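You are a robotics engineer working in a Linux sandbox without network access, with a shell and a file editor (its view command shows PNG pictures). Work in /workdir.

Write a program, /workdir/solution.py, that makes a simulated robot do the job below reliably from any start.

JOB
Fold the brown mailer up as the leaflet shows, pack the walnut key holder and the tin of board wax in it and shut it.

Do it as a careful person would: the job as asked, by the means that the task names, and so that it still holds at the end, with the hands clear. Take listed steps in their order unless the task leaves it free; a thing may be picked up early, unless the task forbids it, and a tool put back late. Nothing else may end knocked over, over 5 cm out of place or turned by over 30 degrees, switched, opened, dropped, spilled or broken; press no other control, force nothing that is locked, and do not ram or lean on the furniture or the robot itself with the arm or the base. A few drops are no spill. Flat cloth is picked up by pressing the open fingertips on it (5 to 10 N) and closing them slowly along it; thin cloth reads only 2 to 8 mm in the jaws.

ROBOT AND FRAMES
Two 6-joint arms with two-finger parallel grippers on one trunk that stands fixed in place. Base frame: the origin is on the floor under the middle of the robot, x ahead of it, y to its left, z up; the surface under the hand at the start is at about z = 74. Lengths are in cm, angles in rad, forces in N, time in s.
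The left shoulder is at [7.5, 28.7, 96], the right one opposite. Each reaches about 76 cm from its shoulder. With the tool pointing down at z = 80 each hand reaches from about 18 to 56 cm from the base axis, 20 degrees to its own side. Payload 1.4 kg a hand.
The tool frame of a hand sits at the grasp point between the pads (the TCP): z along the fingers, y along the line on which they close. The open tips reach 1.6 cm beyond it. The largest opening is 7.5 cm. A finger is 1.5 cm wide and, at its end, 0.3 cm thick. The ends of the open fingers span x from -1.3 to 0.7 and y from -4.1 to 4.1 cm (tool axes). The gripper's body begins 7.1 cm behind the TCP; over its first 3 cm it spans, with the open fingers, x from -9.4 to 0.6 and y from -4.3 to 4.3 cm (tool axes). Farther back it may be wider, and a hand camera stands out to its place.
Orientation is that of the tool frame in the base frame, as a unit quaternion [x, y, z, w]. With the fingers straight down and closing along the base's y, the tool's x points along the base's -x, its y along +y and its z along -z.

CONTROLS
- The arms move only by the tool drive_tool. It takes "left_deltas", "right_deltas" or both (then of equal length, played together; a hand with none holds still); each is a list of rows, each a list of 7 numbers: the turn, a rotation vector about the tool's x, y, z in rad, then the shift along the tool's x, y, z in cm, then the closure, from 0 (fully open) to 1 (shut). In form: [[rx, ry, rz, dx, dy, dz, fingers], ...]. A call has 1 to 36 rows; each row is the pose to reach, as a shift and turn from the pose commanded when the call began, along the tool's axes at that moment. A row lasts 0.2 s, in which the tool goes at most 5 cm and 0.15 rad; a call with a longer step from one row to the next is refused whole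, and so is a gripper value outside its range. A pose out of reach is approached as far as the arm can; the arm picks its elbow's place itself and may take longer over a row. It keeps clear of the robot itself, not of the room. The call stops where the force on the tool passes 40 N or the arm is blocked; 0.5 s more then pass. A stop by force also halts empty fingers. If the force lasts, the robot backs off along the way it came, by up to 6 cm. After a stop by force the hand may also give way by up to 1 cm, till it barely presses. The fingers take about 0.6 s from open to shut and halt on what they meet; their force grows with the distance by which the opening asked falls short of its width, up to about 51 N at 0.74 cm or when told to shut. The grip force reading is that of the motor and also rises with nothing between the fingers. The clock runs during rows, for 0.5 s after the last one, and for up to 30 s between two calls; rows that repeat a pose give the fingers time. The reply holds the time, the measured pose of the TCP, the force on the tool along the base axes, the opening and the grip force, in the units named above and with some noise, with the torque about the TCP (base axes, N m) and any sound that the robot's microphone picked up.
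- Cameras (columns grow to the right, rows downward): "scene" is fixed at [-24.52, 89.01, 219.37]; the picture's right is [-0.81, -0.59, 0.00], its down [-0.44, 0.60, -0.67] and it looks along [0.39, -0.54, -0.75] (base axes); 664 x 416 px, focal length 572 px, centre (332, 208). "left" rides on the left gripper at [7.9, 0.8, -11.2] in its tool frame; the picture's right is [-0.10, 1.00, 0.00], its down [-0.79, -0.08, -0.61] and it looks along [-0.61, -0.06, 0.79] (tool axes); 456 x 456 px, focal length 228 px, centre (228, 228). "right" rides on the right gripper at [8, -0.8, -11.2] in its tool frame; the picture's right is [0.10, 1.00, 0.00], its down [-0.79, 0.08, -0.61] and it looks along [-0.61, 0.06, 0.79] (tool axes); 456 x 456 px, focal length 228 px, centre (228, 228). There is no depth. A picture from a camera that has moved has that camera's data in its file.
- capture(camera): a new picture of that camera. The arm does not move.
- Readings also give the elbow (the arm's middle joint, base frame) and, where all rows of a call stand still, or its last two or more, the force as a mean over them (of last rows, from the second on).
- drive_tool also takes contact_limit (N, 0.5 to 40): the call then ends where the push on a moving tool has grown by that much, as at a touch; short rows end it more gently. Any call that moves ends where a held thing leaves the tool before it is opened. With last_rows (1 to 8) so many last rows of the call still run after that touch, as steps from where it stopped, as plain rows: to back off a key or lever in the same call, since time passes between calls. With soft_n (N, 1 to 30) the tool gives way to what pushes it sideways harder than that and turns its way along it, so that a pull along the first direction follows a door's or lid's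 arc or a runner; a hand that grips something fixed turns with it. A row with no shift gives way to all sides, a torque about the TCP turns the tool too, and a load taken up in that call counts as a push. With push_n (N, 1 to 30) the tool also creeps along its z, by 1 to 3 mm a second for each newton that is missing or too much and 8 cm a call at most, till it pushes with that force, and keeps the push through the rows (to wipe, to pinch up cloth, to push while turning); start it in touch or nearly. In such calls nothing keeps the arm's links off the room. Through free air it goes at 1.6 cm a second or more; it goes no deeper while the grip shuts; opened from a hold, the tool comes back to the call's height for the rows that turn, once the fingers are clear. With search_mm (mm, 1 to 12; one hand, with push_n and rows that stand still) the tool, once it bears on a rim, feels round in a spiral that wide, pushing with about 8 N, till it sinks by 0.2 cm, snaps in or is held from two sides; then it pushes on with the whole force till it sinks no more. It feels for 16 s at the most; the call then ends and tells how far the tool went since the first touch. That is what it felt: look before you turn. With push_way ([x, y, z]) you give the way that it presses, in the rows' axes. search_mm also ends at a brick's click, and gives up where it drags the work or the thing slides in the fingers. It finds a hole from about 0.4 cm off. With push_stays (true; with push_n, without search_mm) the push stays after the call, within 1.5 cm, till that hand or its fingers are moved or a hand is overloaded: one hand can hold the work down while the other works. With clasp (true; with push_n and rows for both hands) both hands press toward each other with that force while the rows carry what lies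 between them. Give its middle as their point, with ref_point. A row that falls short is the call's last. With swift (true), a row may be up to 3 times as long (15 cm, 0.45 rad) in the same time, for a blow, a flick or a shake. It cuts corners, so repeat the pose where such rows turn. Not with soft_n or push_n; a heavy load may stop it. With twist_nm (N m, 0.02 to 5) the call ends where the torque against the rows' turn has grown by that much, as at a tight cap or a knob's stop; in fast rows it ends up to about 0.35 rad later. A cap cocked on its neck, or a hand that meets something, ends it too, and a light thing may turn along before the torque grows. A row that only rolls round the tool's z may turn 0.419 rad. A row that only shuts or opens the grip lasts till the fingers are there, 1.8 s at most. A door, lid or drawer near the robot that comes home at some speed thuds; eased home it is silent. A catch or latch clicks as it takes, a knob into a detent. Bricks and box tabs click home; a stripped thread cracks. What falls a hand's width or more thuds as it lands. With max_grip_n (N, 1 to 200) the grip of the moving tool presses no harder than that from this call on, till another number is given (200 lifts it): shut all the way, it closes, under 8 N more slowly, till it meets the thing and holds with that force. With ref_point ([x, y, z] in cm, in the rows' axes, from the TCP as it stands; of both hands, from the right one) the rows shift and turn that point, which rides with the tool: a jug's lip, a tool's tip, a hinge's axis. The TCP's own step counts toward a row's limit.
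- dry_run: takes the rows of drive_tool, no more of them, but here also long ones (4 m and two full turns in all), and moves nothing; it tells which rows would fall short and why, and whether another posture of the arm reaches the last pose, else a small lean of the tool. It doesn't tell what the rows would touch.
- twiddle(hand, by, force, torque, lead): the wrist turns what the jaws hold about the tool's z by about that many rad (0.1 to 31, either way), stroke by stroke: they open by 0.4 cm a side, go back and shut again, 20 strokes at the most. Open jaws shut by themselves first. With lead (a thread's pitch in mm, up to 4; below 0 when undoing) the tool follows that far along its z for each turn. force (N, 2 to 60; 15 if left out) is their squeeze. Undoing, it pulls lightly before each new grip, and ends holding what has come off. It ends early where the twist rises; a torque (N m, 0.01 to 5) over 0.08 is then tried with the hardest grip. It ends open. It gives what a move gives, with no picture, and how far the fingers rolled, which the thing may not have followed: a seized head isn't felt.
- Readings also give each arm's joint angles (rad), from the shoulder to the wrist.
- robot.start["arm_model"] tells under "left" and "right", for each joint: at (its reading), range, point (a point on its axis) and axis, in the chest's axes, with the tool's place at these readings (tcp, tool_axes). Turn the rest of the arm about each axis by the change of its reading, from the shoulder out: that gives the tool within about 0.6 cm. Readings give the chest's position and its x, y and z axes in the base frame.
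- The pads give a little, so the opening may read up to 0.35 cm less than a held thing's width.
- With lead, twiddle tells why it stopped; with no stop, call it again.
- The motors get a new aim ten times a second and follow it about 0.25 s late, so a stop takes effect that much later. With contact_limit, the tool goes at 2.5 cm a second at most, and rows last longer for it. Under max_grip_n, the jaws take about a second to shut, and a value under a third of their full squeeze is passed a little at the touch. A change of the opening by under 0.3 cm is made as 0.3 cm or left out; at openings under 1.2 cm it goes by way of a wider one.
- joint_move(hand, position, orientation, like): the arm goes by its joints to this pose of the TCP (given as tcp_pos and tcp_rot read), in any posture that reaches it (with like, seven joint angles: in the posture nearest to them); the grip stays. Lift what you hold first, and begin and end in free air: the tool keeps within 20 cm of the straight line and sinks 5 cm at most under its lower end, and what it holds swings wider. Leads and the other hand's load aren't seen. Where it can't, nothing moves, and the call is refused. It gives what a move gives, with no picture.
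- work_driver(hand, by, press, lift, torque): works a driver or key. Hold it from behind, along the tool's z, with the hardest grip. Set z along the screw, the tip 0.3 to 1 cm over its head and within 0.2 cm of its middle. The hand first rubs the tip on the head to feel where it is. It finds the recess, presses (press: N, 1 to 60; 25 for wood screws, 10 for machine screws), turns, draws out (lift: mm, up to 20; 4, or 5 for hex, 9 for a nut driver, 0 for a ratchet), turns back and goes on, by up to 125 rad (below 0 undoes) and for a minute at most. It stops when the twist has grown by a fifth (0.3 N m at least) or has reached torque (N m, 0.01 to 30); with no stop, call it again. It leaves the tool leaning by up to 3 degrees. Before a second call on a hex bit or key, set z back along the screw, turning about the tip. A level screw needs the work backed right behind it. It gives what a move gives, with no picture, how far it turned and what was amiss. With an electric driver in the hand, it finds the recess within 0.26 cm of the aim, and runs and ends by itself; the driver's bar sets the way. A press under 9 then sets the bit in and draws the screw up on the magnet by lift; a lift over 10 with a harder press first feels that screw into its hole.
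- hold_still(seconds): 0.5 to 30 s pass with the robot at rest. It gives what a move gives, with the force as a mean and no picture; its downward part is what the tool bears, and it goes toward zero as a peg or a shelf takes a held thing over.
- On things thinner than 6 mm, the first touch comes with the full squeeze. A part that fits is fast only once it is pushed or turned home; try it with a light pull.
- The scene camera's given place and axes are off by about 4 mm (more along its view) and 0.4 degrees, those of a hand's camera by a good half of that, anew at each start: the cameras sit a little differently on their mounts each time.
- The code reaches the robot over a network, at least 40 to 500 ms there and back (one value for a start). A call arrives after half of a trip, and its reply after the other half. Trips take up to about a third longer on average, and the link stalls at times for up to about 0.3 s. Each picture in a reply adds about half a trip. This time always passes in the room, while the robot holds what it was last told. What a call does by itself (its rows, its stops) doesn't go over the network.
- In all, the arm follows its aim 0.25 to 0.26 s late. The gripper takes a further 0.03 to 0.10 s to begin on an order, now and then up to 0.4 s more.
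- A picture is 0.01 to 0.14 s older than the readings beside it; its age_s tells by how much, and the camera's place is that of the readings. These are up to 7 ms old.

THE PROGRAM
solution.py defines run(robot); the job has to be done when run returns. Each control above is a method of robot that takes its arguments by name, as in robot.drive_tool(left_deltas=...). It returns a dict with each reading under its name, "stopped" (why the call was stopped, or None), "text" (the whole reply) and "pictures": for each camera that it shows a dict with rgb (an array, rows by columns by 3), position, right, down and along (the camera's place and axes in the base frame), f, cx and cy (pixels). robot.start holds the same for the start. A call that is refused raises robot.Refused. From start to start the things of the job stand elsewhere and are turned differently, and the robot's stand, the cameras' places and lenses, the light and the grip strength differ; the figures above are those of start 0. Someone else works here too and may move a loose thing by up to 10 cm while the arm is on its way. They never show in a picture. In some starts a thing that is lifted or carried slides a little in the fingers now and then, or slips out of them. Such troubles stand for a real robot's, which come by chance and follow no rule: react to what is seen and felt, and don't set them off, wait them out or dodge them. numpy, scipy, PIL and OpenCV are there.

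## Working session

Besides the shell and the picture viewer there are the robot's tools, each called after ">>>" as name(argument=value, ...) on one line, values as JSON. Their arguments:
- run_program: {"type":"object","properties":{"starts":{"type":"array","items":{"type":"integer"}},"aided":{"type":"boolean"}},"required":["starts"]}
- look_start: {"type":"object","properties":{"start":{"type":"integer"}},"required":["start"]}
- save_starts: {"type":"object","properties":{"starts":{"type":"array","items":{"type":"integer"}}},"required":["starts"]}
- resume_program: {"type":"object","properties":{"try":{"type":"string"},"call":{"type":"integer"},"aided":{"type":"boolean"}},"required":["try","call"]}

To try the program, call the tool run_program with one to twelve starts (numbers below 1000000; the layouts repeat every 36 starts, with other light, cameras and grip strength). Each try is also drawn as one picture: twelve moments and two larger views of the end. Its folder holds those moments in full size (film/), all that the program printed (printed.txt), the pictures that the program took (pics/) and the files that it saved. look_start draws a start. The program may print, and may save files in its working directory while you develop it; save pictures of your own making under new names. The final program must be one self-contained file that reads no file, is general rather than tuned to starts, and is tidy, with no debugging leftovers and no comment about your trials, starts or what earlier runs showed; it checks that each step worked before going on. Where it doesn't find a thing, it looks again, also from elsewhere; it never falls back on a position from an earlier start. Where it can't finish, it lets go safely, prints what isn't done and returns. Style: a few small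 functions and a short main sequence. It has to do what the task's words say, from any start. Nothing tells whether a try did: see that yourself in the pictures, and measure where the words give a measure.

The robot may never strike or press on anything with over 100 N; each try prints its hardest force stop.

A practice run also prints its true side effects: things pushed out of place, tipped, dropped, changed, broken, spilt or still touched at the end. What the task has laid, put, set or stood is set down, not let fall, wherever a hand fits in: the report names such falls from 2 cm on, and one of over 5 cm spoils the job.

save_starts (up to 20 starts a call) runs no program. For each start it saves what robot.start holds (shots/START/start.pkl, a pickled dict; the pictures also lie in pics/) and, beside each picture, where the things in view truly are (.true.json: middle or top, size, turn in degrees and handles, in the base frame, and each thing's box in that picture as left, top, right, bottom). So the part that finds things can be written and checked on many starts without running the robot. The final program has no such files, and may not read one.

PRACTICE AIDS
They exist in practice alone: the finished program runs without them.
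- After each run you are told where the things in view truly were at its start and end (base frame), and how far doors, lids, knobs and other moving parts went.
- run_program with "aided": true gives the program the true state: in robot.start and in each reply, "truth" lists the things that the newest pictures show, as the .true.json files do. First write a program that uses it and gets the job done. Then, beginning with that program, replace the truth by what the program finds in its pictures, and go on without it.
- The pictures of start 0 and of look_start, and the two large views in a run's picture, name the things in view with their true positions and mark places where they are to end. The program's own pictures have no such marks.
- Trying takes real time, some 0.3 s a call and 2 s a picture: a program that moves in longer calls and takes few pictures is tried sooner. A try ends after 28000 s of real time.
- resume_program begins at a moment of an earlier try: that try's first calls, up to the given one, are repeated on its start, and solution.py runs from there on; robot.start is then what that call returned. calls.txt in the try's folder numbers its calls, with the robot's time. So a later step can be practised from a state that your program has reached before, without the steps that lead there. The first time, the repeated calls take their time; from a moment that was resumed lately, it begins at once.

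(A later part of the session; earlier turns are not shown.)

```bash
cd /workdir; cat src/g_fold.py exp/f1.py dev/dbg.py
```

```text
def tipped(mailer, degrees):
    """The mailer with its floor raised about the front crease."""
    return mailer.moved(spin=turn(mailer.way(1, 0, 0), degrees), about=mailer.at(0, -5.9, 0))


def leaning(hand, spot, lean=25):
    """A tool that points down at the spot, leaning toward its shoulder, with the camera on that side."""
    home = unit((hand.pivots[1] - spot) * (1, 1, 0))
    return axes(-UP - np.tan(np.radians(lean)) * home, home)


def slide_blank(cell, goal):
    """Press both hands on the flat blank and slide it a stroke nearer to the goal."""
    mailer, middle = cell.mailer, vec(0, 5, 0.15)
    shift, spin = goal.at(*middle) - mailer.at(*middle), np.clip(wrapped(goal.yaw - mailer.yaw), -70, 70)
    across, press = bearing(90 - spin / 2), -6 * UP
    spots = {hand: mailer.at(*middle) - 11 * hand.side * across for hand in cell.hands.values()}
    tools = {hand: leaning(hand, spot + shift / 2) for hand, spot in spots.items()}
    cell.move({hand: [swing(hand, dict(at=spot + 8 * UP, tool=tools[hand]), 0), dict(at=spot + 1.5 * UP)] for hand, spot in spots.items()})
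    cell.move({hand: [dict(at=spot, rows=3), dict(push=press, rows=2)] for hand, spot in spots.items()})
    states = [mailer.moved(shift * min(2 * k, 1), turn(UP, spin * k ** 2), mailer.at(*middle)) for k in shares(12)]
    cell.move({hand: [dict(at=state.at(*mailer.axes.T @ (spot - mailer.place)), push=press, rows=2) for state in states] for hand, spot in spots.items()}, 5)
    cell.move({hand: [dict(at=hand.pose()[0], rows=2), dict(at=hand.pose()[0] + 8 * UP, gap=7.5)] for hand in spots})
    cell.mailer = states[-1]
    cell.look(1.5, 5)


def pinch_up_front(cell):
    """Press one finger on the front crease, pinch the wall's edge with the other and roll the wall off the table."""
    hand, mailer = cell.left, cell.mailer
    tool, crease = axes(mailer.way(0, 0.035, -1), mailer.way(-1, 0, 0)), mailer.way(-1, 0, 0)
    inner, press = np.sign(tool[:, 1] @ mailer.way(0, 1, 0)), -24 * UP
    cell.move({hand: [dict(at=mailer.at(-4, -5.7, 3), tool=tool, point=(0, inner * 3.5, 1.6), gap=7, rows=5)]}, max_grip_n=200)
    cell.look()
    cell.move({hand: [dict(at=mailer.at(-4, -5.7, 0.6))]}, 1)
    cell.settle(hand)
    cell.move({hand: [dict(at=mailer.at(-4, -5.7, 0.15)), dict(point=(0, inner * 2, 1.6), push=press, rows=5)]}, 0.5)
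    cell.move({hand: [dict(gap=0, at=hand.aimed()[0] + mailer.way(0, 0.25, 0), push=press, rows=2)]}, max_grip_n=16)
    cell.move({hand: [dict(point=(0, inner * (hand.width / 2 + 0.1), 1.6), push=press, rows=3), dict(tool=turn(crease, 6) @ tool, push=press)]}, 1)
    cell.move({hand: [dict(tool=turn(crease, 32) @ tool, push=press)]}, 1, max_grip_n=10)
    cell.move({hand: [dict(gap=7.5, rows=4), dict(at=hand.aimed()[0] + mailer.way(0, -3, 5))]}, max_grip_n=200)
    hand.trim = np.zeros(6)
    cell.mailer = mailer.bent('front', 10)
    cell.look(0.7, 2, creases={'front': 6})


def pin(cell, hand, u, v, azimuth, lean, gap):
    """Press both open fingertips on the floor, the hand leaning to its own side."""
    pose, force = dict(at=cell.mailer.at(u, v, 0.15), tool=slanted(cell.mailer, hand.side, azimuth, lean), point=(0.6, 0, 1.6)), 18
    cell.move({hand: [swing(hand, backed(pose, 11), gap), backed(pose, 1.5)]})
    cell.move({hand: [pose, dict(push=-force * UP, rows=5)]}, 0.7)


def unpin(cell, hand):
    at, tool = hand.aimed()
    cell.move({hand: [dict(rows=4), dict(at=at - 9 * tool[:, 2])]})


def scoop_front(cell):
    """Slide one finger under the edge of the front wall, raise the wall on it and close on it."""
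    hand, mailer = cell.left, cell.mailer
    tool = hold_pose(mailer.bent('front', 58), face_grip('front', -1, 0, 0, 118, -90))['tool']

    def under(angle, depth):
        """The lower finger lies this deep under the wall's edge."""
        wall = mailer.bent('front', angle)
        lift = wall.frame('front')[0] @ vec(0, 4, (11 + 0.35 * angle) / 6)
        return dict(at=wall.on('front', -3.5, -12.2, -0.15) + depth * mailer.bent('front', 58).frame('front')[0][:, 1], push=lift)

    lower = -np.sign(tool[2, 1])
    cell.move({hand: [dict(at=mailer.at(-3.5, -13.5, 1.5), tool=tool, point=(0.6, lower * 2, 1.6), gap=4)]})
    pin(cell, cell.right, 4, 0, -55, 31, 6.5)
    cell.look(creases={'front': 2})
    rest = mailer['front']
    depth = (6.3 * np.sin(np.radians(rest)) - 0.16) / np.sin(np.radians(58))
    start = under(rest, depth)['at']
    cell.move({hand: [dict(at=start + mailer.way(0, -1.5, 0.15))]}, 1)
    cell.settle(hand)
    cell.move({hand: [dict(at=start + mailer.way(0, -1, 0)), dict(at=start + mailer.way(0, 0.4, 0))]}, 0.4)
    cell.note('under', hand)
    cell.move({hand: [under(a, np.interp(a, (rest, 40, 58), (depth, depth + 0.3, 2.9))) for a in sweep(rest, 58, 5)]}, 0.7)
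    cell.mailer = mailer.bent('front', 55)
    cell.look(creases={'front': 8})
    cell.note('raised', hand)
    cell.move({hand: [dict(gap=0, point=(0.6, lower * 0.15, 1.6), push=hand.push, rows=5)]})
    shut(cell, hand, 'front')


def crease_front(cell):
    hand, flat = cell.left, cell.mailer.laid()
    carry(cell, [flat.bent('front', a) for a in sweep(flat['front'], 145)], 7)
    cell.mailer = flat.bent('front', 138)
    cell.look(1, 3, 0.3, {'front': 6})
    bent, flat = cell.mailer['front'], cell.mailer.laid()
    cell.note('bent', hand)
    carry(cell, [flat.bent('front', a) for a in sweep(bent, rest_angle(cell, bent))])


def pitch(mailer):
    return np.degrees(np.arcsin(mailer.axes[2, 1]))


def take_back_ear(cell):
    """Hold the blank off the table by its front wall, and grip its left back ear."""
    ear, flat = ('back ear', -1), cell.mailer.laid()
    aloft = tipped(flat.laid(45, 4, -48).bent('front', flat['front'] - 40), 10).moved(4 * UP)
    carry(cell, [flat.moved(2 * UP)] + between(flat.moved(2 * UP), aloft))
    for _ in range(3):
        cell.look(0.5, 2, 0.5, {'back': 2}, {'front': 10})
        cell.note('lifted', cell.right)
        if abs(pitch(cell.mailer) - 11) < 4:
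            break
        carry(cell, [tipped(cell.mailer, 11 - pitch(cell.mailer))])
    _, spot, facing = face_grip(ear, -1, 12.8, 9.3, -143, 90)
    fork(cell, cell.left, (ear, spot - 0.9 * UP, turn((0, 1, 0), 25) @ facing), 4.5)
    cell.note('forked', cell.left)
    cell.mailer = cell.mailer.bent(ear, 25).hung('front', cell.mailer['front'] + 8)
    shut(cell, cell.left, ear, lift=0.3, creases={ear: 6, 'back': 4}, hung={'front': 7})
    cell.note('ear', cell.left)
    carry(cell, between(cell.mailer, tipped(cell.mailer.laid().bent('back', 0).bent('front', 65), 22)))
    let_go(cell, cell.right, back=4.5)
    stand_by(cell, cell.right)
    cell.mailer = cell.mailer.bent('front', flat['front'] - 15)
    cell.look(1, 3, 0.7, {'front': 6, 'back': 4, ear: 5})


def crease_back(cell, most):
    hand, ear, start = cell.left, ('back ear', -1), cell.mailer.laid()

    def state(angle):
        swung = start.moved(spin=turn(UP, np.interp(angle, (40, 130), (0, -74 - start.yaw))), about=start.at(-9.8, -5.9, 0))
        return tipped(swung, np.interp(angle, (0, 50, 90, 130), (22, 8, 5, 0))).bent('back', angle).bent(ear, np.interp(angle, (0, 40, 100, 160), (25, 20, 0, -33)))

    for part in ((0, 70), (70, most)):
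        carry(cell, [state(a) for a in sweep(*part)], 5)
        cell.look(1, 3, 0.7, {'back': 7, 'lid': 2, ear: 6})
        cell.note('back', hand)
    bent, flat = cell.mailer['back'], cell.mailer.laid()
    carry(cell, between(flat, tipped(flat.laid(42, 2, -86), 2).bent('back', rest_angle(cell, bent)).bent(ear, -10)))
    let_go(cell, hand)
    stand_by(cell, hand)
    cell.look(1, 3, 0.2, {'back': 7, 'lid': 3, ear: 7, ('back ear', 1): 7, ('wing', -1): 5})


def stand_front(cell):
    pin(cell, cell.left, -6.5, 1.2, -4, 40, 0)
    push_over(cell, cell.right, 'front', 19, {0: (6, -10.5, -50, 24, -60)}, 91, others={('front ear', side): 18 for side in (1, -1)})


def turn_ears_in(cell, hand):
    push_over(cell, hand, ('back ear', hand.side), 6, {0: (13.4, 8.9, 0, 55, 90), 60: (13.4, 8.4, 0, 55, 90), 100: (13.4, 7.9, -40, 55, 90), 140: (13.4, 7.4, -40, 55, 90)}, 79)
    push_over(cell, hand, ('front ear', hand.side), 6, {0: (13.8, -8.6, -22, 45, 0), 90: (13.8, -8.2, -22, 45, 0), 148: (13.8, -7.8, 0, 45, 0)}, 79)


def hold_front(cell, hand):
    take(cell, hand, face_grip('front', hand.side, 5.5, -9.7, 128, -90))


def bear_down(cell, **creases):
    carry(cell, between(cell.mailer, cell.mailer.laid().bent('front', 88)), 8)


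def hold_back_ear(cell, hand):
    """Grip a back ear and press it on the floor, which stands the back wall upright."""
    take(cell, hand, face_grip(('back ear', hand.side), hand.side, 12.4, 8.7, -137, 90))


def rolled(mailer, side, outer, over):
    """With a side wall raised by one angle and its inner half bent over by another."""
    return mailer.bent(('outer', side), outer).bent(('top', side), over / 2).bent(('inner', side), over / 2)


def round_wall(state, side, pitch=None, gap=0.0, depth=4.2, height=None, lean=25, v=-1):
    """The step that sets the upper finger on a side's inner wall; the other is a gap below it, or on the outer wall."""
    upper = state.on(('inner', side), side * (16.8 + depth), v, -CARD / 2)
    if height:
        across = upper - state.on(('outer', side), side * (9.82 + height), v, -CARD / 2)
        gap, across = np.linalg.norm(across), unit(across)
    else:
        across = state.way(-side * np.sin(np.radians(pitch)), 0, np.cos(np.radians(pitch)))
    back = state.way(0, 1, 0)
    tool = axes(side * np.cross(across, back) + np.tan(np.radians(lean)) * back, -back)
    return dict(at=upper - across * max(gap / 2, 0.3), tool=tool, point=TIP, gap=gap)


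def raise_side(cell, hand, holder):
    side, flat = hand.side, cell.mailer.laid()
    tilted = flat.moved(spin=turn(flat.way(0, -side, 0), 10), about=flat.at(-9.8 * side, 0, 0)).bent(('outer', -side), flat['outer', -side] + 10 * (flat['outer', -side] < 45))
    under = dict(round_wall(flat, side, 28), at=flat.at(21 * side, -1, 1.6))
    cell.move({hand: [swing(hand, backed(dict(under, at=under['at'] + 1.5 * UP), 9), 0)]})
    carry(cell, between(flat, tilted), 4)
    cell.mailer = tilted.bent(('outer', side), -4)
    cell.look(0.5, 1.5, 0.5, {('outer', side): 3, ('outer', -side): 3})
    cell.note('tilted')
    cell.move({hand: [dict(under, at=under['at'] + flat.way(4 * side, 0, 0.5)), under, round_wall(rolled(flat, side, 20, 10), side, 28)]}, 1.5)
    carry(cell, between(cell.mailer.bent(('outer', side), 0), flat), 8)
    cell.mailer = rolled(flat, side, 25, 12)
    cell.look(0.5, 1.5, 0.1, {('outer', side): 8, ('top', side): 4, ('inner', side): 4})
    cell.note('raised', hand)


def roll_side(cell, hand):
    side, flat = hand.side, cell.mailer.laid()
    for parts in ([(a, 0.55 * a, dict(pitch=29, gap=np.interp(a, (35, 65), (0, 6.2)))) for a in sweep(20, 80)] + [(90, 55, dict(height=3.6))],
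                  [(90, a, dict(height=np.interp(a, (55, 90, 130, 160), (3.6, 3.4, 2.8, 2.2)))) for a in sweep(55, 110)],
                  [(90, a, dict(height=np.interp(a, (55, 90, 130, 160), (3.6, 3.4, 2.8, 2.2)))) for a in sweep(110, 160)],
                  [(90, a, dict(height=2.2)) for a in sweep(160, 180)]):
        cell.move({hand: [dict(round_wall(rolled(flat, side, outer, over), side, **how), rows=2) for outer, over, how in parts]}, 1.5)
        cell.mailer = rolled(cell.mailer, side, *parts[-1][:2])
        cell.picture('left'), cell.picture('right')
        cell.note('rolling', hand)
    cell.move({hand: [dict(gap=0, rows=5)]})
    cell.picture('left'), cell.picture('right')
    cell.note('squeezed', hand)
    let_go(cell, hand, 4, 9)
    cell.look(0.5, 1.5, 0.1, {('outer', side): 8, ('top', side): 6, ('inner', side): 6})
def begin(c):
    c.mailer=true_mailer(c.robot.T); calibrate(c)
def slide(c):
    slide_blank(c,Mailer(47,3,-55)); stand_by(c,c.right)
def pinch(c):
    for k in range(4):
        pinch_up_front(c); c.note('pinch')
        if c.mailer['front']>8: break
def scoop(c):
    scoop_front(c); c.note('scooped',c.left); print(c.left.hold[1]); unpin(c,c.right); stand_by(c,c.right)
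def front(c):
    m=c.mailer; set_down(c,46,3,-55); c.look(1,3,.1,{'front':4}); c.note('placed'); note_hold(c,c.left,'front')
    crease_front(c); set_down(c,45,0,-55); let_go(c,c.left); stand_by(c,c.left); c.look(1,3,.1,{'front':5})
def hold(c):
    take(c,c.right,face_grip('front',1,3,-9.5,122,-90))
def back(c): crease_back(c,160)
def ears_r(c): turn_ears_in(c,c.right)
def swap(c): hold_front(c,c.right); unpin(c,c.left); bear_down(c)
def ears_l(c): turn_ears_in(c,c.left)
def swap2(c): hold_front(c,c.left); let_go(c,c.right); bear_down(c)
def swap3(c):
    hold_back_ear(c,c.right); c.note('ear',c.right); m=c.mailer; carry(c,between(m,m.bent('back',90).bent(('back ear',1),88)),3); let_go(c,c.left); carry(c,[c.mailer.bent('back',92)],8); stand_by(c,c.left); c.look(.5,2,.1,{'front':4,'back':5})
def raise_l(c): raise_side(c,c.left,c.right)
def roll_l(cell):
    hand=cell.left; side, flat = hand.side, cell.mailer.laid()
    def see(t): cell.picture(hand.name); T=cell.robot.T; a=true_angles(T); print(cell.robot.n,t,[round(a[NAMES.index((n,side))]) for n in('outer','top','inner')],'w',hand.width,'tip',flat.axes.T@(hand.pose()[0]-flat.place),'F',flat.axes.T@hand.force(),T['brown mailer']['centre'],T['brown mailer']['yaw'])
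    parts=[(a, 0.55 * a, dict(pitch=27, gap=np.interp(a, (35, 65), (0, 7.3)),v=np.interp(a,(20,70),(-1,2)),lean=np.interp(a,(40,90),(25,40)))) for a in sweep(20, 80)] + [(90, a, dict(v=2,lean=np.interp(a,(55,150),(40,42)),height=np.interp(a, (55, 90, 150), (2.2, 2.0, 2)),depth=np.interp(a,(55,90,150),(3.7,3.9,4.5)))) for a in sweep(45, 150)]
    steps=[dict(round_wall(rolled(flat, side, outer, over), side, **how), rows=2, push=-UP*np.interp(over,(40,90),(0,4))) for outer, over, how in parts]
    k=len(sweep(20,80))+5
    cell.move({hand:steps[:k]},1.5); see('90')
    cell.move({hand:steps[k:]},1.5); see('150')
    def pitched(p,z,g,**k): return dict(round_wall(rolled(flat,side,90,180),side,p,lean=45),at=flat.at((10.05-max(g,1)/2)*side,2,z),gap=g,rows=4,**k)
    cell.move({hand:[pitched(89,1.7,3)]},1.5); see('low')
    cell.move({hand:[pitched(89,1.7,0)]},1.5); see('shut')
    cell.move({hand:[dict(rows=4)]},1.5,max_grip_n=3); see('grip 3')
    for f in (8,16,24):
        cell.move({hand:[pitched(89,.9,0,push=-f*UP)]},1.5); see(f'pressed {f}')
    cell.picture('right');cell.picture('scene')
    cell.move({hand:[dict(rows=4,gap=3)]},1.5,max_grip_n=200); see('open')
    let_go(cell, hand, 4, 9); see('free')
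def seat_l(cell):
    hand=cell.left; side=hand.side; cell.mailer=rolled(cell.mailer,side,90,180)
    cell.look(0.5, 1.5, 0.1, {('top', side): 4, ('inner', side): 4}); cell.note('looked'); flat=cell.mailer.laid()
    def see(t): cell.picture(hand.name); T=cell.robot.T; a=true_angles(T); print(cell.robot.n,t,[round(a[NAMES.index((n,side))]) for n in('outer','top','inner')],a[1:3],'w',hand.width,'tip',flat.axes.T@(hand.pose()[0]-flat.place),'F',flat.axes.T@hand.force())
    p=dict(round_wall(flat,side,36),at=flat.at(8*side,-1,6.3))
    cell.move({hand:[dict(at=hand.aimed()[0]+3*UP,gap=0),dict(p,at=p['at']+2*UP)]})
    for f in (4,8,14,22):
        cell.move({hand:[dict(p,push=-f*UP,rows=4)]},1); see(f)
    cell.move({hand:[dict(at=p['at']+6*UP)]}); see('free')
STEPS=[begin,slide,pinch,scoop,front,hold,take_back_ear,back,stand_front,swap,ears_l,swap2,ears_r,swap3,raise_l,roll_l]
import pickle
np.set_printoptions(precision=2, suppress=True, linewidth=200)
DOWN=axes([0,0,-1],[-1,0,0])
class Log:
    def __init__(s,robot): s.r=robot; s.start=robot.start; s.Refused=robot.Refused; s.L=[('start',{},robot.start)]; s.T={}; s.n=0; s.take(robot.start)
    def take(s,r):
        for t in r.get('truth',[]): s.T[t['name']]=t
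    def __getattr__(s,n):
        def f(**k):
            r=getattr(s.r,n)(**k); s.n+=1; r['n']=s.n; s.L.append((n,k,r))
            if n=='capture': s.take(r)
            else: [print('   SOUND',s.n,l[:150]) for l in r['text'].split('\n') if re.search('sound|hear|click|thud',l.lower())]
            return r
        return f
    def note(s,*a): s.L.append(('note',a,None))
    def save(s): pickle.dump(s.L,open('log.pkl','wb')); pickle.dump(CK,open('ck.pkl','wb')); pickle.dump(FITS,open('fits.pkl','wb'))
def tname(n):
    if n=='floor': return 'brown mailer'
    if isinstance(n,str): return 'brown mailer '+dict(front='front wall',back='back wall',lid='lid',tuck='tuck flap')[n]
    return 'brown mailer '+('right ' if n[1]>0 else 'left ')+{'outer':'outer wall','top':'wall top','inner':'inner wall','wing':'lid wing'}.get(n[0],n[0])
def short(n): return n if isinstance(n,str) else ('R' if n[1]>0 else 'L')+''.join(w[0] for w in n[0].split())
def true_angles(T): return np.array([0]+[T.get(tname(n),{}).get('now',0) for n in NAMES[1:]])
def true_mailer(T):
    t=T['brown mailer']; m=Mailer(*t['centre'][:2],t['yaw']); m.angles=true_angles(T); return m
def angs(a): return ' '.join(f'{short(n)}={x:.0f}' for n,x in zip(NAMES,a) if abs(x)>1)
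def yaw_of(m): return np.degrees(np.arctan2(m.axes[1,0],m.axes[0,0]))
def note(c,tag,h=None):
    m=c.mailer; T=c.robot.T; t=T['brown mailer']; ta=true_angles(T)
    s=f"[{c.robot.n}] {tag}: {(m.place-[0,0,74]).round(1)} {m.yaw:.0f} t{np.degrees(np.arccos(m.axes[2,2].clip(-1,1))):.0f} true {(np.array(t['centre'])-[0,0,74]).round(1)} {t['yaw']:.0f} t{t['tilt']} q{getattr(c,'verdict',vec(0,0)).astype(int)} "
    s+=' '.join(f'{short(n)}={x:.0f}/{y:.0f}' for n,x,y in zip(NAMES,m.angles,ta) if abs(x-y)>4 or abs(y)>15)
    if h: s+=f" | tip {(m.axes.T@(h.pose(TIP)[0]-m.place)).round(1)} F {(m.axes.T@h.force()).round(0)} w {h.width}"
    print(s)
Cell.note=note
def calibrate(c):
    m=c.mailer; c.unsure(1,2); x,y=m.at(0,3,0)[:2]
    for k,(dx,dy,z,yaw,lean) in enumerate([(0,20,94,0,20),(-3,14,86,50,25),(4,16,88,-45,30),(-8,18,84,0,10)]):
        c.move({h:[dict(at=vec(38+dx,np.clip(y,-6,6)-h.side*dy,z),tool=turn((0,1,0),-lean)@turn((h.side,0,0),lean*.6)@turn(UP,h.side*yaw)@DOWN)] for h in c.hands.values()})
        V=[c.picture(n) for n in c.hands]
        for v in V: c.find_fingertips(v)
        c.fit(V)
CK={}; FITS=[]; RESUME=None
def freeze(o): return {k:v for k,v in vars(o).items()}
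def ck(c,name):
    d={k:v for k,v in vars(c).items() if k not in('robot','hands','left','right','mailer')}
    CK[name]=(c.robot.n,pickle.dumps(dict(cell=d,mailer=c.mailer and freeze(c.mailer),left=freeze(c.left),right=freeze(c.right),T=c.robot.T)))
def thaw(cls,d): o=cls.__new__(cls); vars(o).update(d); return o
_fit=Cell.fit
def _logfit(c,views,*a,**k):
    before=copy.copy(c.mailer); r=_fit(c,views,*a,**k)
    FITS.append(dict(n=c.robot.n,before=freeze(before),after=freeze(c.mailer),views=[(v.n,v.camera,v.eye,v.axes) for v in views],T=dict(c.robot.T),r=r)); return r
Cell.fit=_logfit
_pic=Cell.picture
def _logpic(c,cam): v=_pic(c,cam); v.n=c.robot.n; return v
Cell.picture=_logpic
def run(robot):
    robot=Log(robot); names=[s.__name__ for s in STEPS]; first=0
    if RESUME:
        import base64,zlib; name,robot.n,d=pickle.loads(zlib.decompress(base64.b85decode(RESUME))); d=pickle.loads(d)
        c=thaw(Cell,{'keeps':.62,**d['cell']}); c.robot=robot; robot.T=d['T']; c.mailer=thaw(Mailer,d['mailer']); c.left,c.right=thaw(Hand,d['left']),thaw(Hand,d['right']); c.hands=dict(left=c.left,right=c.right)
        first=names.index(name)+1
    else: c=Cell(robot)
    try:
        for s in STEPS[first:]: s(c); c.note('== '+s.__name__); ck(c,s.__name__)
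    except Stuck as e:
        import traceback; print('STUCK',e,[f'{f.name}:{f.lineno}' for f in traceback.extract_tb(e.__traceback__)][1:])
        if 'DRY' not in globals(): [c.picture(n) for n in('left','right','scene')]; c.note('end')
    finally: robot.save()
```

```bash
cd /workdir; cat mk.sh dev/rs.py dev/dry.py dev/hull.py dev/opt.py dev/s6.py dev/pv.py dev/fv.py; ls runs | tail -20; ls shots | head -50; ls exp
```

```text
#!/bin/bash
cd /workdir; cat src/[a-y]_*.py dev/dbg.py "$@" > solution.py; python3 -m py_compile solution.py
# append a checkpoint to solution.py: rs.py RUN NAME
import sys,glob,pickle,zlib,base64
d=sorted(glob.glob(f'/workdir/runs/{sys.argv[1]}*'))[-1]; n,s=pickle.load(open(d+'/ck.pkl','rb'))[sys.argv[2]]
open('/workdir/solution.py','a').write(f'\nRESUME={base64.b85encode(zlib.compress(pickle.dumps((sys.argv[2],n,s))))!r}\n'); print('resume',d.split('/')[-1],'call',n)
# kinematic dry run of solution.py: python3 dev/dry.py START
import sys,pickle,json,glob,os,traceback,numpy as np
from scipy.spatial.transform import Rotation
s=sys.argv[1]; G={}
exec(compile(open('/workdir/solution.py').read(),'solution.py','exec'),G); exec(open('/workdir/dev/hull.py').read(),G)
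st=pickle.load(open(f'/workdir/shots/{s}/start.pkl','rb'))
st['truth']=[t for f in glob.glob(f'/workdir/shots/{s}/pics/*.true.json') for t in json.load(open(f))['things']]
coll=G['coll']; C=G['Cell']; TIP=G['TIP']; clock=[0,0]; seen=set()
def move(c,steps,speed=3.0,**k):
    plans={}
    for h,way in steps.items():
        A=[]; cmd=h.command; h.command=lambda q,p,A=A,cmd=cmd:(A.append((q,h.gap)),cmd(q,p))[1]
        try: rows=h.plan(way,speed)
        finally: del h.command
        h.deltas(rows); plans[h]=A
    st=[f for f in traceback.extract_stack() if f.filename=='solution.py' and f.name not in('run','<dictcomp>')]
    W={}; n=max(map(len,plans.values())); clock[0]+=.9+.2*n; pts=G['cloud'](c.mailer) if c.mailer else None
    def keep(k,v,t=''):
        if v<W.get(k,(99,))[0]: W[k]=(v,t)
    for i in range(n):
        Q={h:(plans[h][min(i,len(plans[h])-1)] if h in plans else (h.aim,h.gap)) for h in c.hands.values()}
        S={h:coll.spheres(h,*Q[h]) for h in Q}; keep('arms',coll.arm_gap(*S.values())-1)
        for h in Q:
            at,R=h.placed(Q[h][0]); at=at+R@TIP; N=h.name[0]
            if h in plans: keep(N+' body',coll.body_gap(S[h])-1); keep(N+' table',G['table_gap'](h,at,R,Q[h][1])-1); keep(N+' joint',G['margin'](h,Q[h][0])*10)
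            if pts is not None and not any(f.name=='carry' for f in st):
                g,t=G['card_gap'](c.mailer,h,at,R,max(Q[h][1],.3),pts=pts)
                if h in plans and not(t.startswith('tip') and g>-.7): keep(N+' card',g,t)
    bad={k:v for k,v in W.items() if v[0]<.7}
    key=tuple(f.lineno for f in st)
    if bad and key not in seen: seen.add(key); print('   !!',', '.join(f'{k} {v:.1f} {t}' for k,(v,t) in bad.items()),' '.join(f'{f.name}:{f.lineno}' for f in st))
    for h in plans:
        h.joints=h.aim-(h.true_joints(h.aim)-h.aim); h.sent_joints=h.joints; h.width=max(h.gap,.27) if k.get('max_grip_n',200)>20 else 6.3
class Fake: Refused=Exception; start=st
def look(c,*a,**k):
    clock[1]+=2; f=sys._getframe(1)
    if f.f_code.co_name=='push_over': c.mailer=c.mailer.bent(f.f_locals['panel'],f.f_locals['sprung'])
C.look=look; C.move=move; C.fit=lambda *a,**k:100; C.find_fingertips=lambda *a:0; C.picture=lambda *a:clock.__setitem__(1,clock[1]+1)
def note(c,tag,h=None): m=c.mailer; print(tag,m.place.round(1),round(m.yaw),G['angs'](m.angles))
C.note=note; G['Log'].save=lambda s:0; G['DRY']=True
G['run'](Fake()); print('dry time %.0f s, %d pictures'%tuple(clock))
# clearance of a hand from the card, the table, the robot; needs ld.py loaded
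from scipy.spatial import ConvexHull
import sys; sys.path.insert(0,'/workdir/dev'); import coll
def _pl(v): return np.unique(ConvexHull(np.array(v,float)).equations.round(5),axis=0)
_F=[[(x,t,1.6) for x in(-.6,.6) for t in(0,.3)]+[(x,t,-2.5) for x in(-4.5,.6) for t in(0,1.)],
    [(x,t,-2.5) for x in(-4.5,.6) for t in(0,1.)]+[(x,t,z) for x in(-10.2,.6) for t in(.2,2.3) for z in(-5.3,-7.1)]]
_B=[[(x,y,z) for x in(-9.4,.6) for y in(-4.3,4.3) for z in(-7.1,-10.1)],
    [(-4.3+3*np.cos(a),3*np.sin(a),z) for a in np.arange(8)*np.pi/4 for z in(-10,-22)]]
_FP,_BP=[_pl(v) for v in _F],[_pl(v) for v in _B]
_g=np.stack(np.meshgrid(np.arange(-23,23.1,.5),np.arange(-12.1,29.3,.5)),-1).reshape(-1,2); _i=panel_at(_g)
CP=np.vstack([np.c_[_g[_i>=0],np.zeros((_i>=0).sum())],EDGE_POINT]); CI=np.r_[_i[_i>=0],EDGE_PANEL]
def cloud(m):
    T,S=m.poses(); return np.einsum('nij,nj->ni',T[CI],CP[:])+S[CI]
def sd(P,E): return (P@E[:,:3].T+E[:,3]).max(1)
def card_gap(m,h,at,tool,gap,point=TIP,skip=(),pts=None):
    P=((cloud(m) if pts is None else pts)-at)@tool+point
    Q=P.copy(); Q[:,1]=np.abs(Q[:,1])-gap/2
    f=[sd(Q,E) for E in _FP]; sk=np.isin(CI,[NAMES.index(n) for n in skip])
    parts={'tip':np.where(sk,9,f[0]),'fing':np.where(sk,9,f[1]),'palm':sd(P,_BP[0]),'mot':sd(P,_BP[1]),'cam':np.linalg.norm(P-[8.7,-.8*h.side,-12.2],axis=1)-2.9}
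    k=min(parts,key=lambda k:parts[k].min()); return parts[k].min()-.15,k+':'+short(NAMES[CI[parts[k].argmin()]])
def table_gap(h,at,tool,gap,point=TIP):
    V=np.array([(x,s*(t+gap/2),z) for x,t,z in _F[1] for s in(1,-1)]+_B[0]+_B[1])
    return min(((V-point)@tool.T+at)[:,2].min(),(tool@(vec(8.7,-.8*h.side,-12.2)-point)+at)[2]-2.9)-74
def margin(h,q): return np.minimum(q-h.limits[:,0],h.limits[:,1]-q).min()
def check(h,seq,other=None,skip=(),point=TIP,verbose=False):
    """seq of (mailer, at, tool, gap) -> worst card, table, body, other arm, joint margin"""
    q=None; W=dict(card=(99,''),table=99,body=99,arm=99,joint=9)
    for m,at,tool,gap in seq:
        if q is None: q=h.posture(at,tool,point); ok=q is not None
        else: q,ok=h.reach(at-tool@point,tool,q)
        r=dict(card=card_gap(m,h,at,tool,gap,point,skip),table=table_gap(h,at,tool,gap,point),body=99,arm=99,joint=-1)
        if ok:
            S=coll.spheres(h,q,gap); r.update(body=coll.body_gap(S),joint=margin(h,q),arm=coll.arm_gap(S,other) if other else 99)
        else: q=None
        if verbose: print(show(r),q)
        W={k:min(W[k],r[k]) for k in W}
    W['q']=q; return W
def show(W): return f"card {W['card'][0]:4.1f} {W['card'][1]:10s} table {W['table']:4.1f} body {W['body']:4.1f} arm {W['arm']:4.1f} joint {W['joint']:.2f}"
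def score(W): return min(W['card'][0],W['table']-1.5,W['body']-1.5,W['arm']-1.5,W['joint']*10)
_st=pickle.load(open('/workdir/shots/9/start.pkl','rb')); HL,HR=Hand(_st,'left'),Hand(_st,'right')
def gp(m,name,u,v,heading,cam):
    """fingers point along heading (deg, flat plane); cam=+1: camera to the left of the heading"""
    spin,shift=m.frame(name)
    return spin@vec(u,v,0)+shift,spin@axes(bearing(heading),bearing(heading+90*cam))
def state(x,y,yaw,**k):
    m=Mailer(x,y,yaw)
    for n,a in k.items():
        for N in NAMES:
            if short(N)==n or (not isinstance(N,str) and short(N)[1:]==n): m=m.bent(N,a)
    return m
# best smooth tool schedule for a push; needs ld.py, hull.py
import itertools
class K: keeps=.62
def margins(h,m,st,other,skip,pts,gap=0,back=0):
    at=st['at']-back*st['tool'][:,2]; W=check(h,[(m,at,st['tool'],gap)],other,skip,point=vec(*st.get('point',TIP)))
    return min(W['card'][0],W['table']-1,W['body']-1.5,W['arm']-1.5,W['joint']*6,1.6),W
def schedule(h,m,panel,spot,angles,other,grid,rest,show_n=1,cost=.012):
    S=[]
    for i,a in enumerate(angles):
        s=m.bent(panel,a); row=[]
        for g in grid:
            st=behind_panel(K,s,panel,spot,slanted(m,h.side,*g),5,0); s2=m.bent(panel,max(a,rest))
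            own=card_gap(s2,h,st['at'],st['tool'],0,skip=[n for n in NAMES if n!=panel])[0]
            if own<-.35: row.append((-9,None)); continue
            sc,W=margins(h,s2,st,other,[panel],None)
            if i==0 and sc>0: sc=min(sc,margins(h,s2,st,other,[panel],None,back=5)[0])
            row.append((sc,W))
        S.append(row)
    G=np.array(grid,float); D=np.linalg.norm(G[:,None]-G,axis=2)*cost
    V=np.array([2*min(r[0],1.6)-2*max(0,.6-r[0]) for r in S[0]]); P=[]
    for row in S[1:]:
        T=V[:,None]-D; P.append(T.argmax(0)); V=T.max(0)+np.array([2*r[0]-2*max(0,.6-r[0]) for r in row])
    j=[V.argmax()]
    for p in P[::-1]: j.insert(0,p[j[0]])
    for a,row,k in zip(angles,S,j): print('  ',a,grid[k],show(row[k][1]) if row[k][1] else None)
def held(h,m,hold):
    p=hold_pose(m,hold); W=check(h,[(m,p['at'],p['tool'],.3)],skip=[hold[0],('wing',-1)]); print('holder',show(W)); return coll.spheres(h,W['q'],.3)
for f in('ld','hull','opt'): exec(open(f'/workdir/dev/{f}.py').read())
h=HR if sys.argv[1]=='r' else HL; s=h.side
m=state(42,2,-87 if s>0 else -90,front=86,back=82)
G=list(itertools.product((-40,-20,0,20),(35,45,55),(-90,-60,-30,0,30,60,90)))
t=time.time()
print('back ear'); schedule(h,m,('back ear',s),(13.4*s,7.9),(-35,20,60,100,145),None,G,-12,cost=.008); print(time.time()-t)
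# raw pictures by call number: pv.py RUN n n n ... [s=scale] [c=cols]
exec(open('/workdir/dev/ld.py').read())
P={r['n']:(k['camera'],r) for n,k,r in load(sys.argv[1])[1:] if n=='capture'}; o=dict(s=1,c=3); ims=[]; ns=[]
for a in sys.argv[2:]:
    if '=' in a: o[a[0]]=float(a[2:])
    elif '-' in a: lo,hi=map(int,a.split('-')); ns+=[n for n in range(lo,hi+1) if n in P]
    else: ns.append(int(a))
for n in ns:
    cam,r=P[n]; im=(255*(r['pictures'][cam]['rgb'][:,:,::-1]/255.)**.8).astype(np.uint8)
    if cam=='scene': im=im[:,104:560]
    im=cv2.resize(im,None,fx=o['s'],fy=o['s'],interpolation=cv2.INTER_AREA); cv2.putText(im,f'{n} {cam}',(3,14),0,.5,(0,255,255),1); ims.append(im)
sheet(ims,int(o['c']))
# overlays of logged fits: fv.py RUN lo hi [scale cols]  (call numbers)
exec(open('/workdir/dev/ld.py').read())
d=sorted(glob.glob(f'/workdir/runs/{sys.argv[1]}*'))[-1]; lo,hi=map(int,sys.argv[2:4]); sc=float(sys.argv[4]) if sys.argv[4:] else .75
P={r['n']:r for n,k,r in load(sys.argv[1])[1:] if n=='capture'}; ims=[]
for f in pickle.load(open(d+'/fits.pkl','rb')):
    if lo<=f['n']<=hi:
        for n,cam,eye,ax in f['views']:
            v=View(P[n]['pictures'][cam]); v.eye,v.axes=eye,ax; v.rgb=255*(P[n]['pictures'][cam]['rgb']/255.)**.8
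            im=draw(thaw(Mailer,f['after']),v,max(sc,1)) if 'raw' not in sys.argv else cv2.resize(v.rgb[:,:,::-1].astype(np.uint8),None,fx=max(sc,1),fy=max(sc,1),interpolation=cv2.INTER_CUBIC)
            if sc<1: im=cv2.resize(im,None,fx=sc,fy=sc,interpolation=cv2.INTER_AREA)
            cv2.putText(im,f'{n} {cam}',(3,14),0,.5,(0,255,255),1); ims.append(im)
print(len(ims)); sheet(ims[:16],int(sys.argv[5]) if sys.argv[5:] else 4)
040_start9
041_start9
042_start9
043_start9
044_start9
045_start9
046_start9
047_start9
048_start9
049_start9
050_start9
051_start9
052_start9
053_start9
054_start9
055_start9
056_start9
057_start9
058_start9
059_start9
0
1
10
11
12
13
14
15
16
17
18
19
2
20
21
22
23
24
25
26
27
28
29
3
30
31
32
33
34
35
4
5
6
7
8
9
e1.py
e2.py
e3.py
e4.py
e5.py
e6.py
e7.py
e8.py
f1.py
f2.py
f3.py
```

View /workdir/start0/pics/000_scene.png

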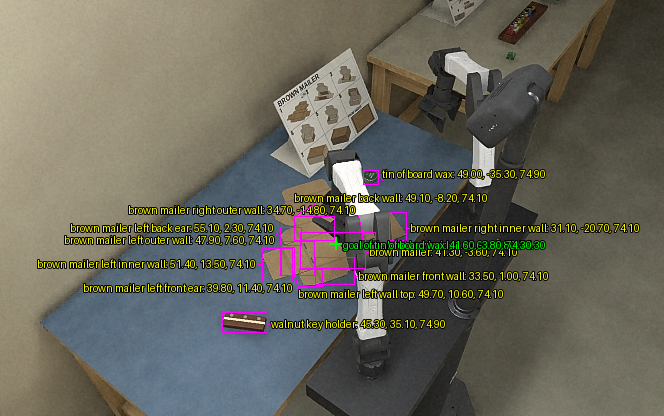

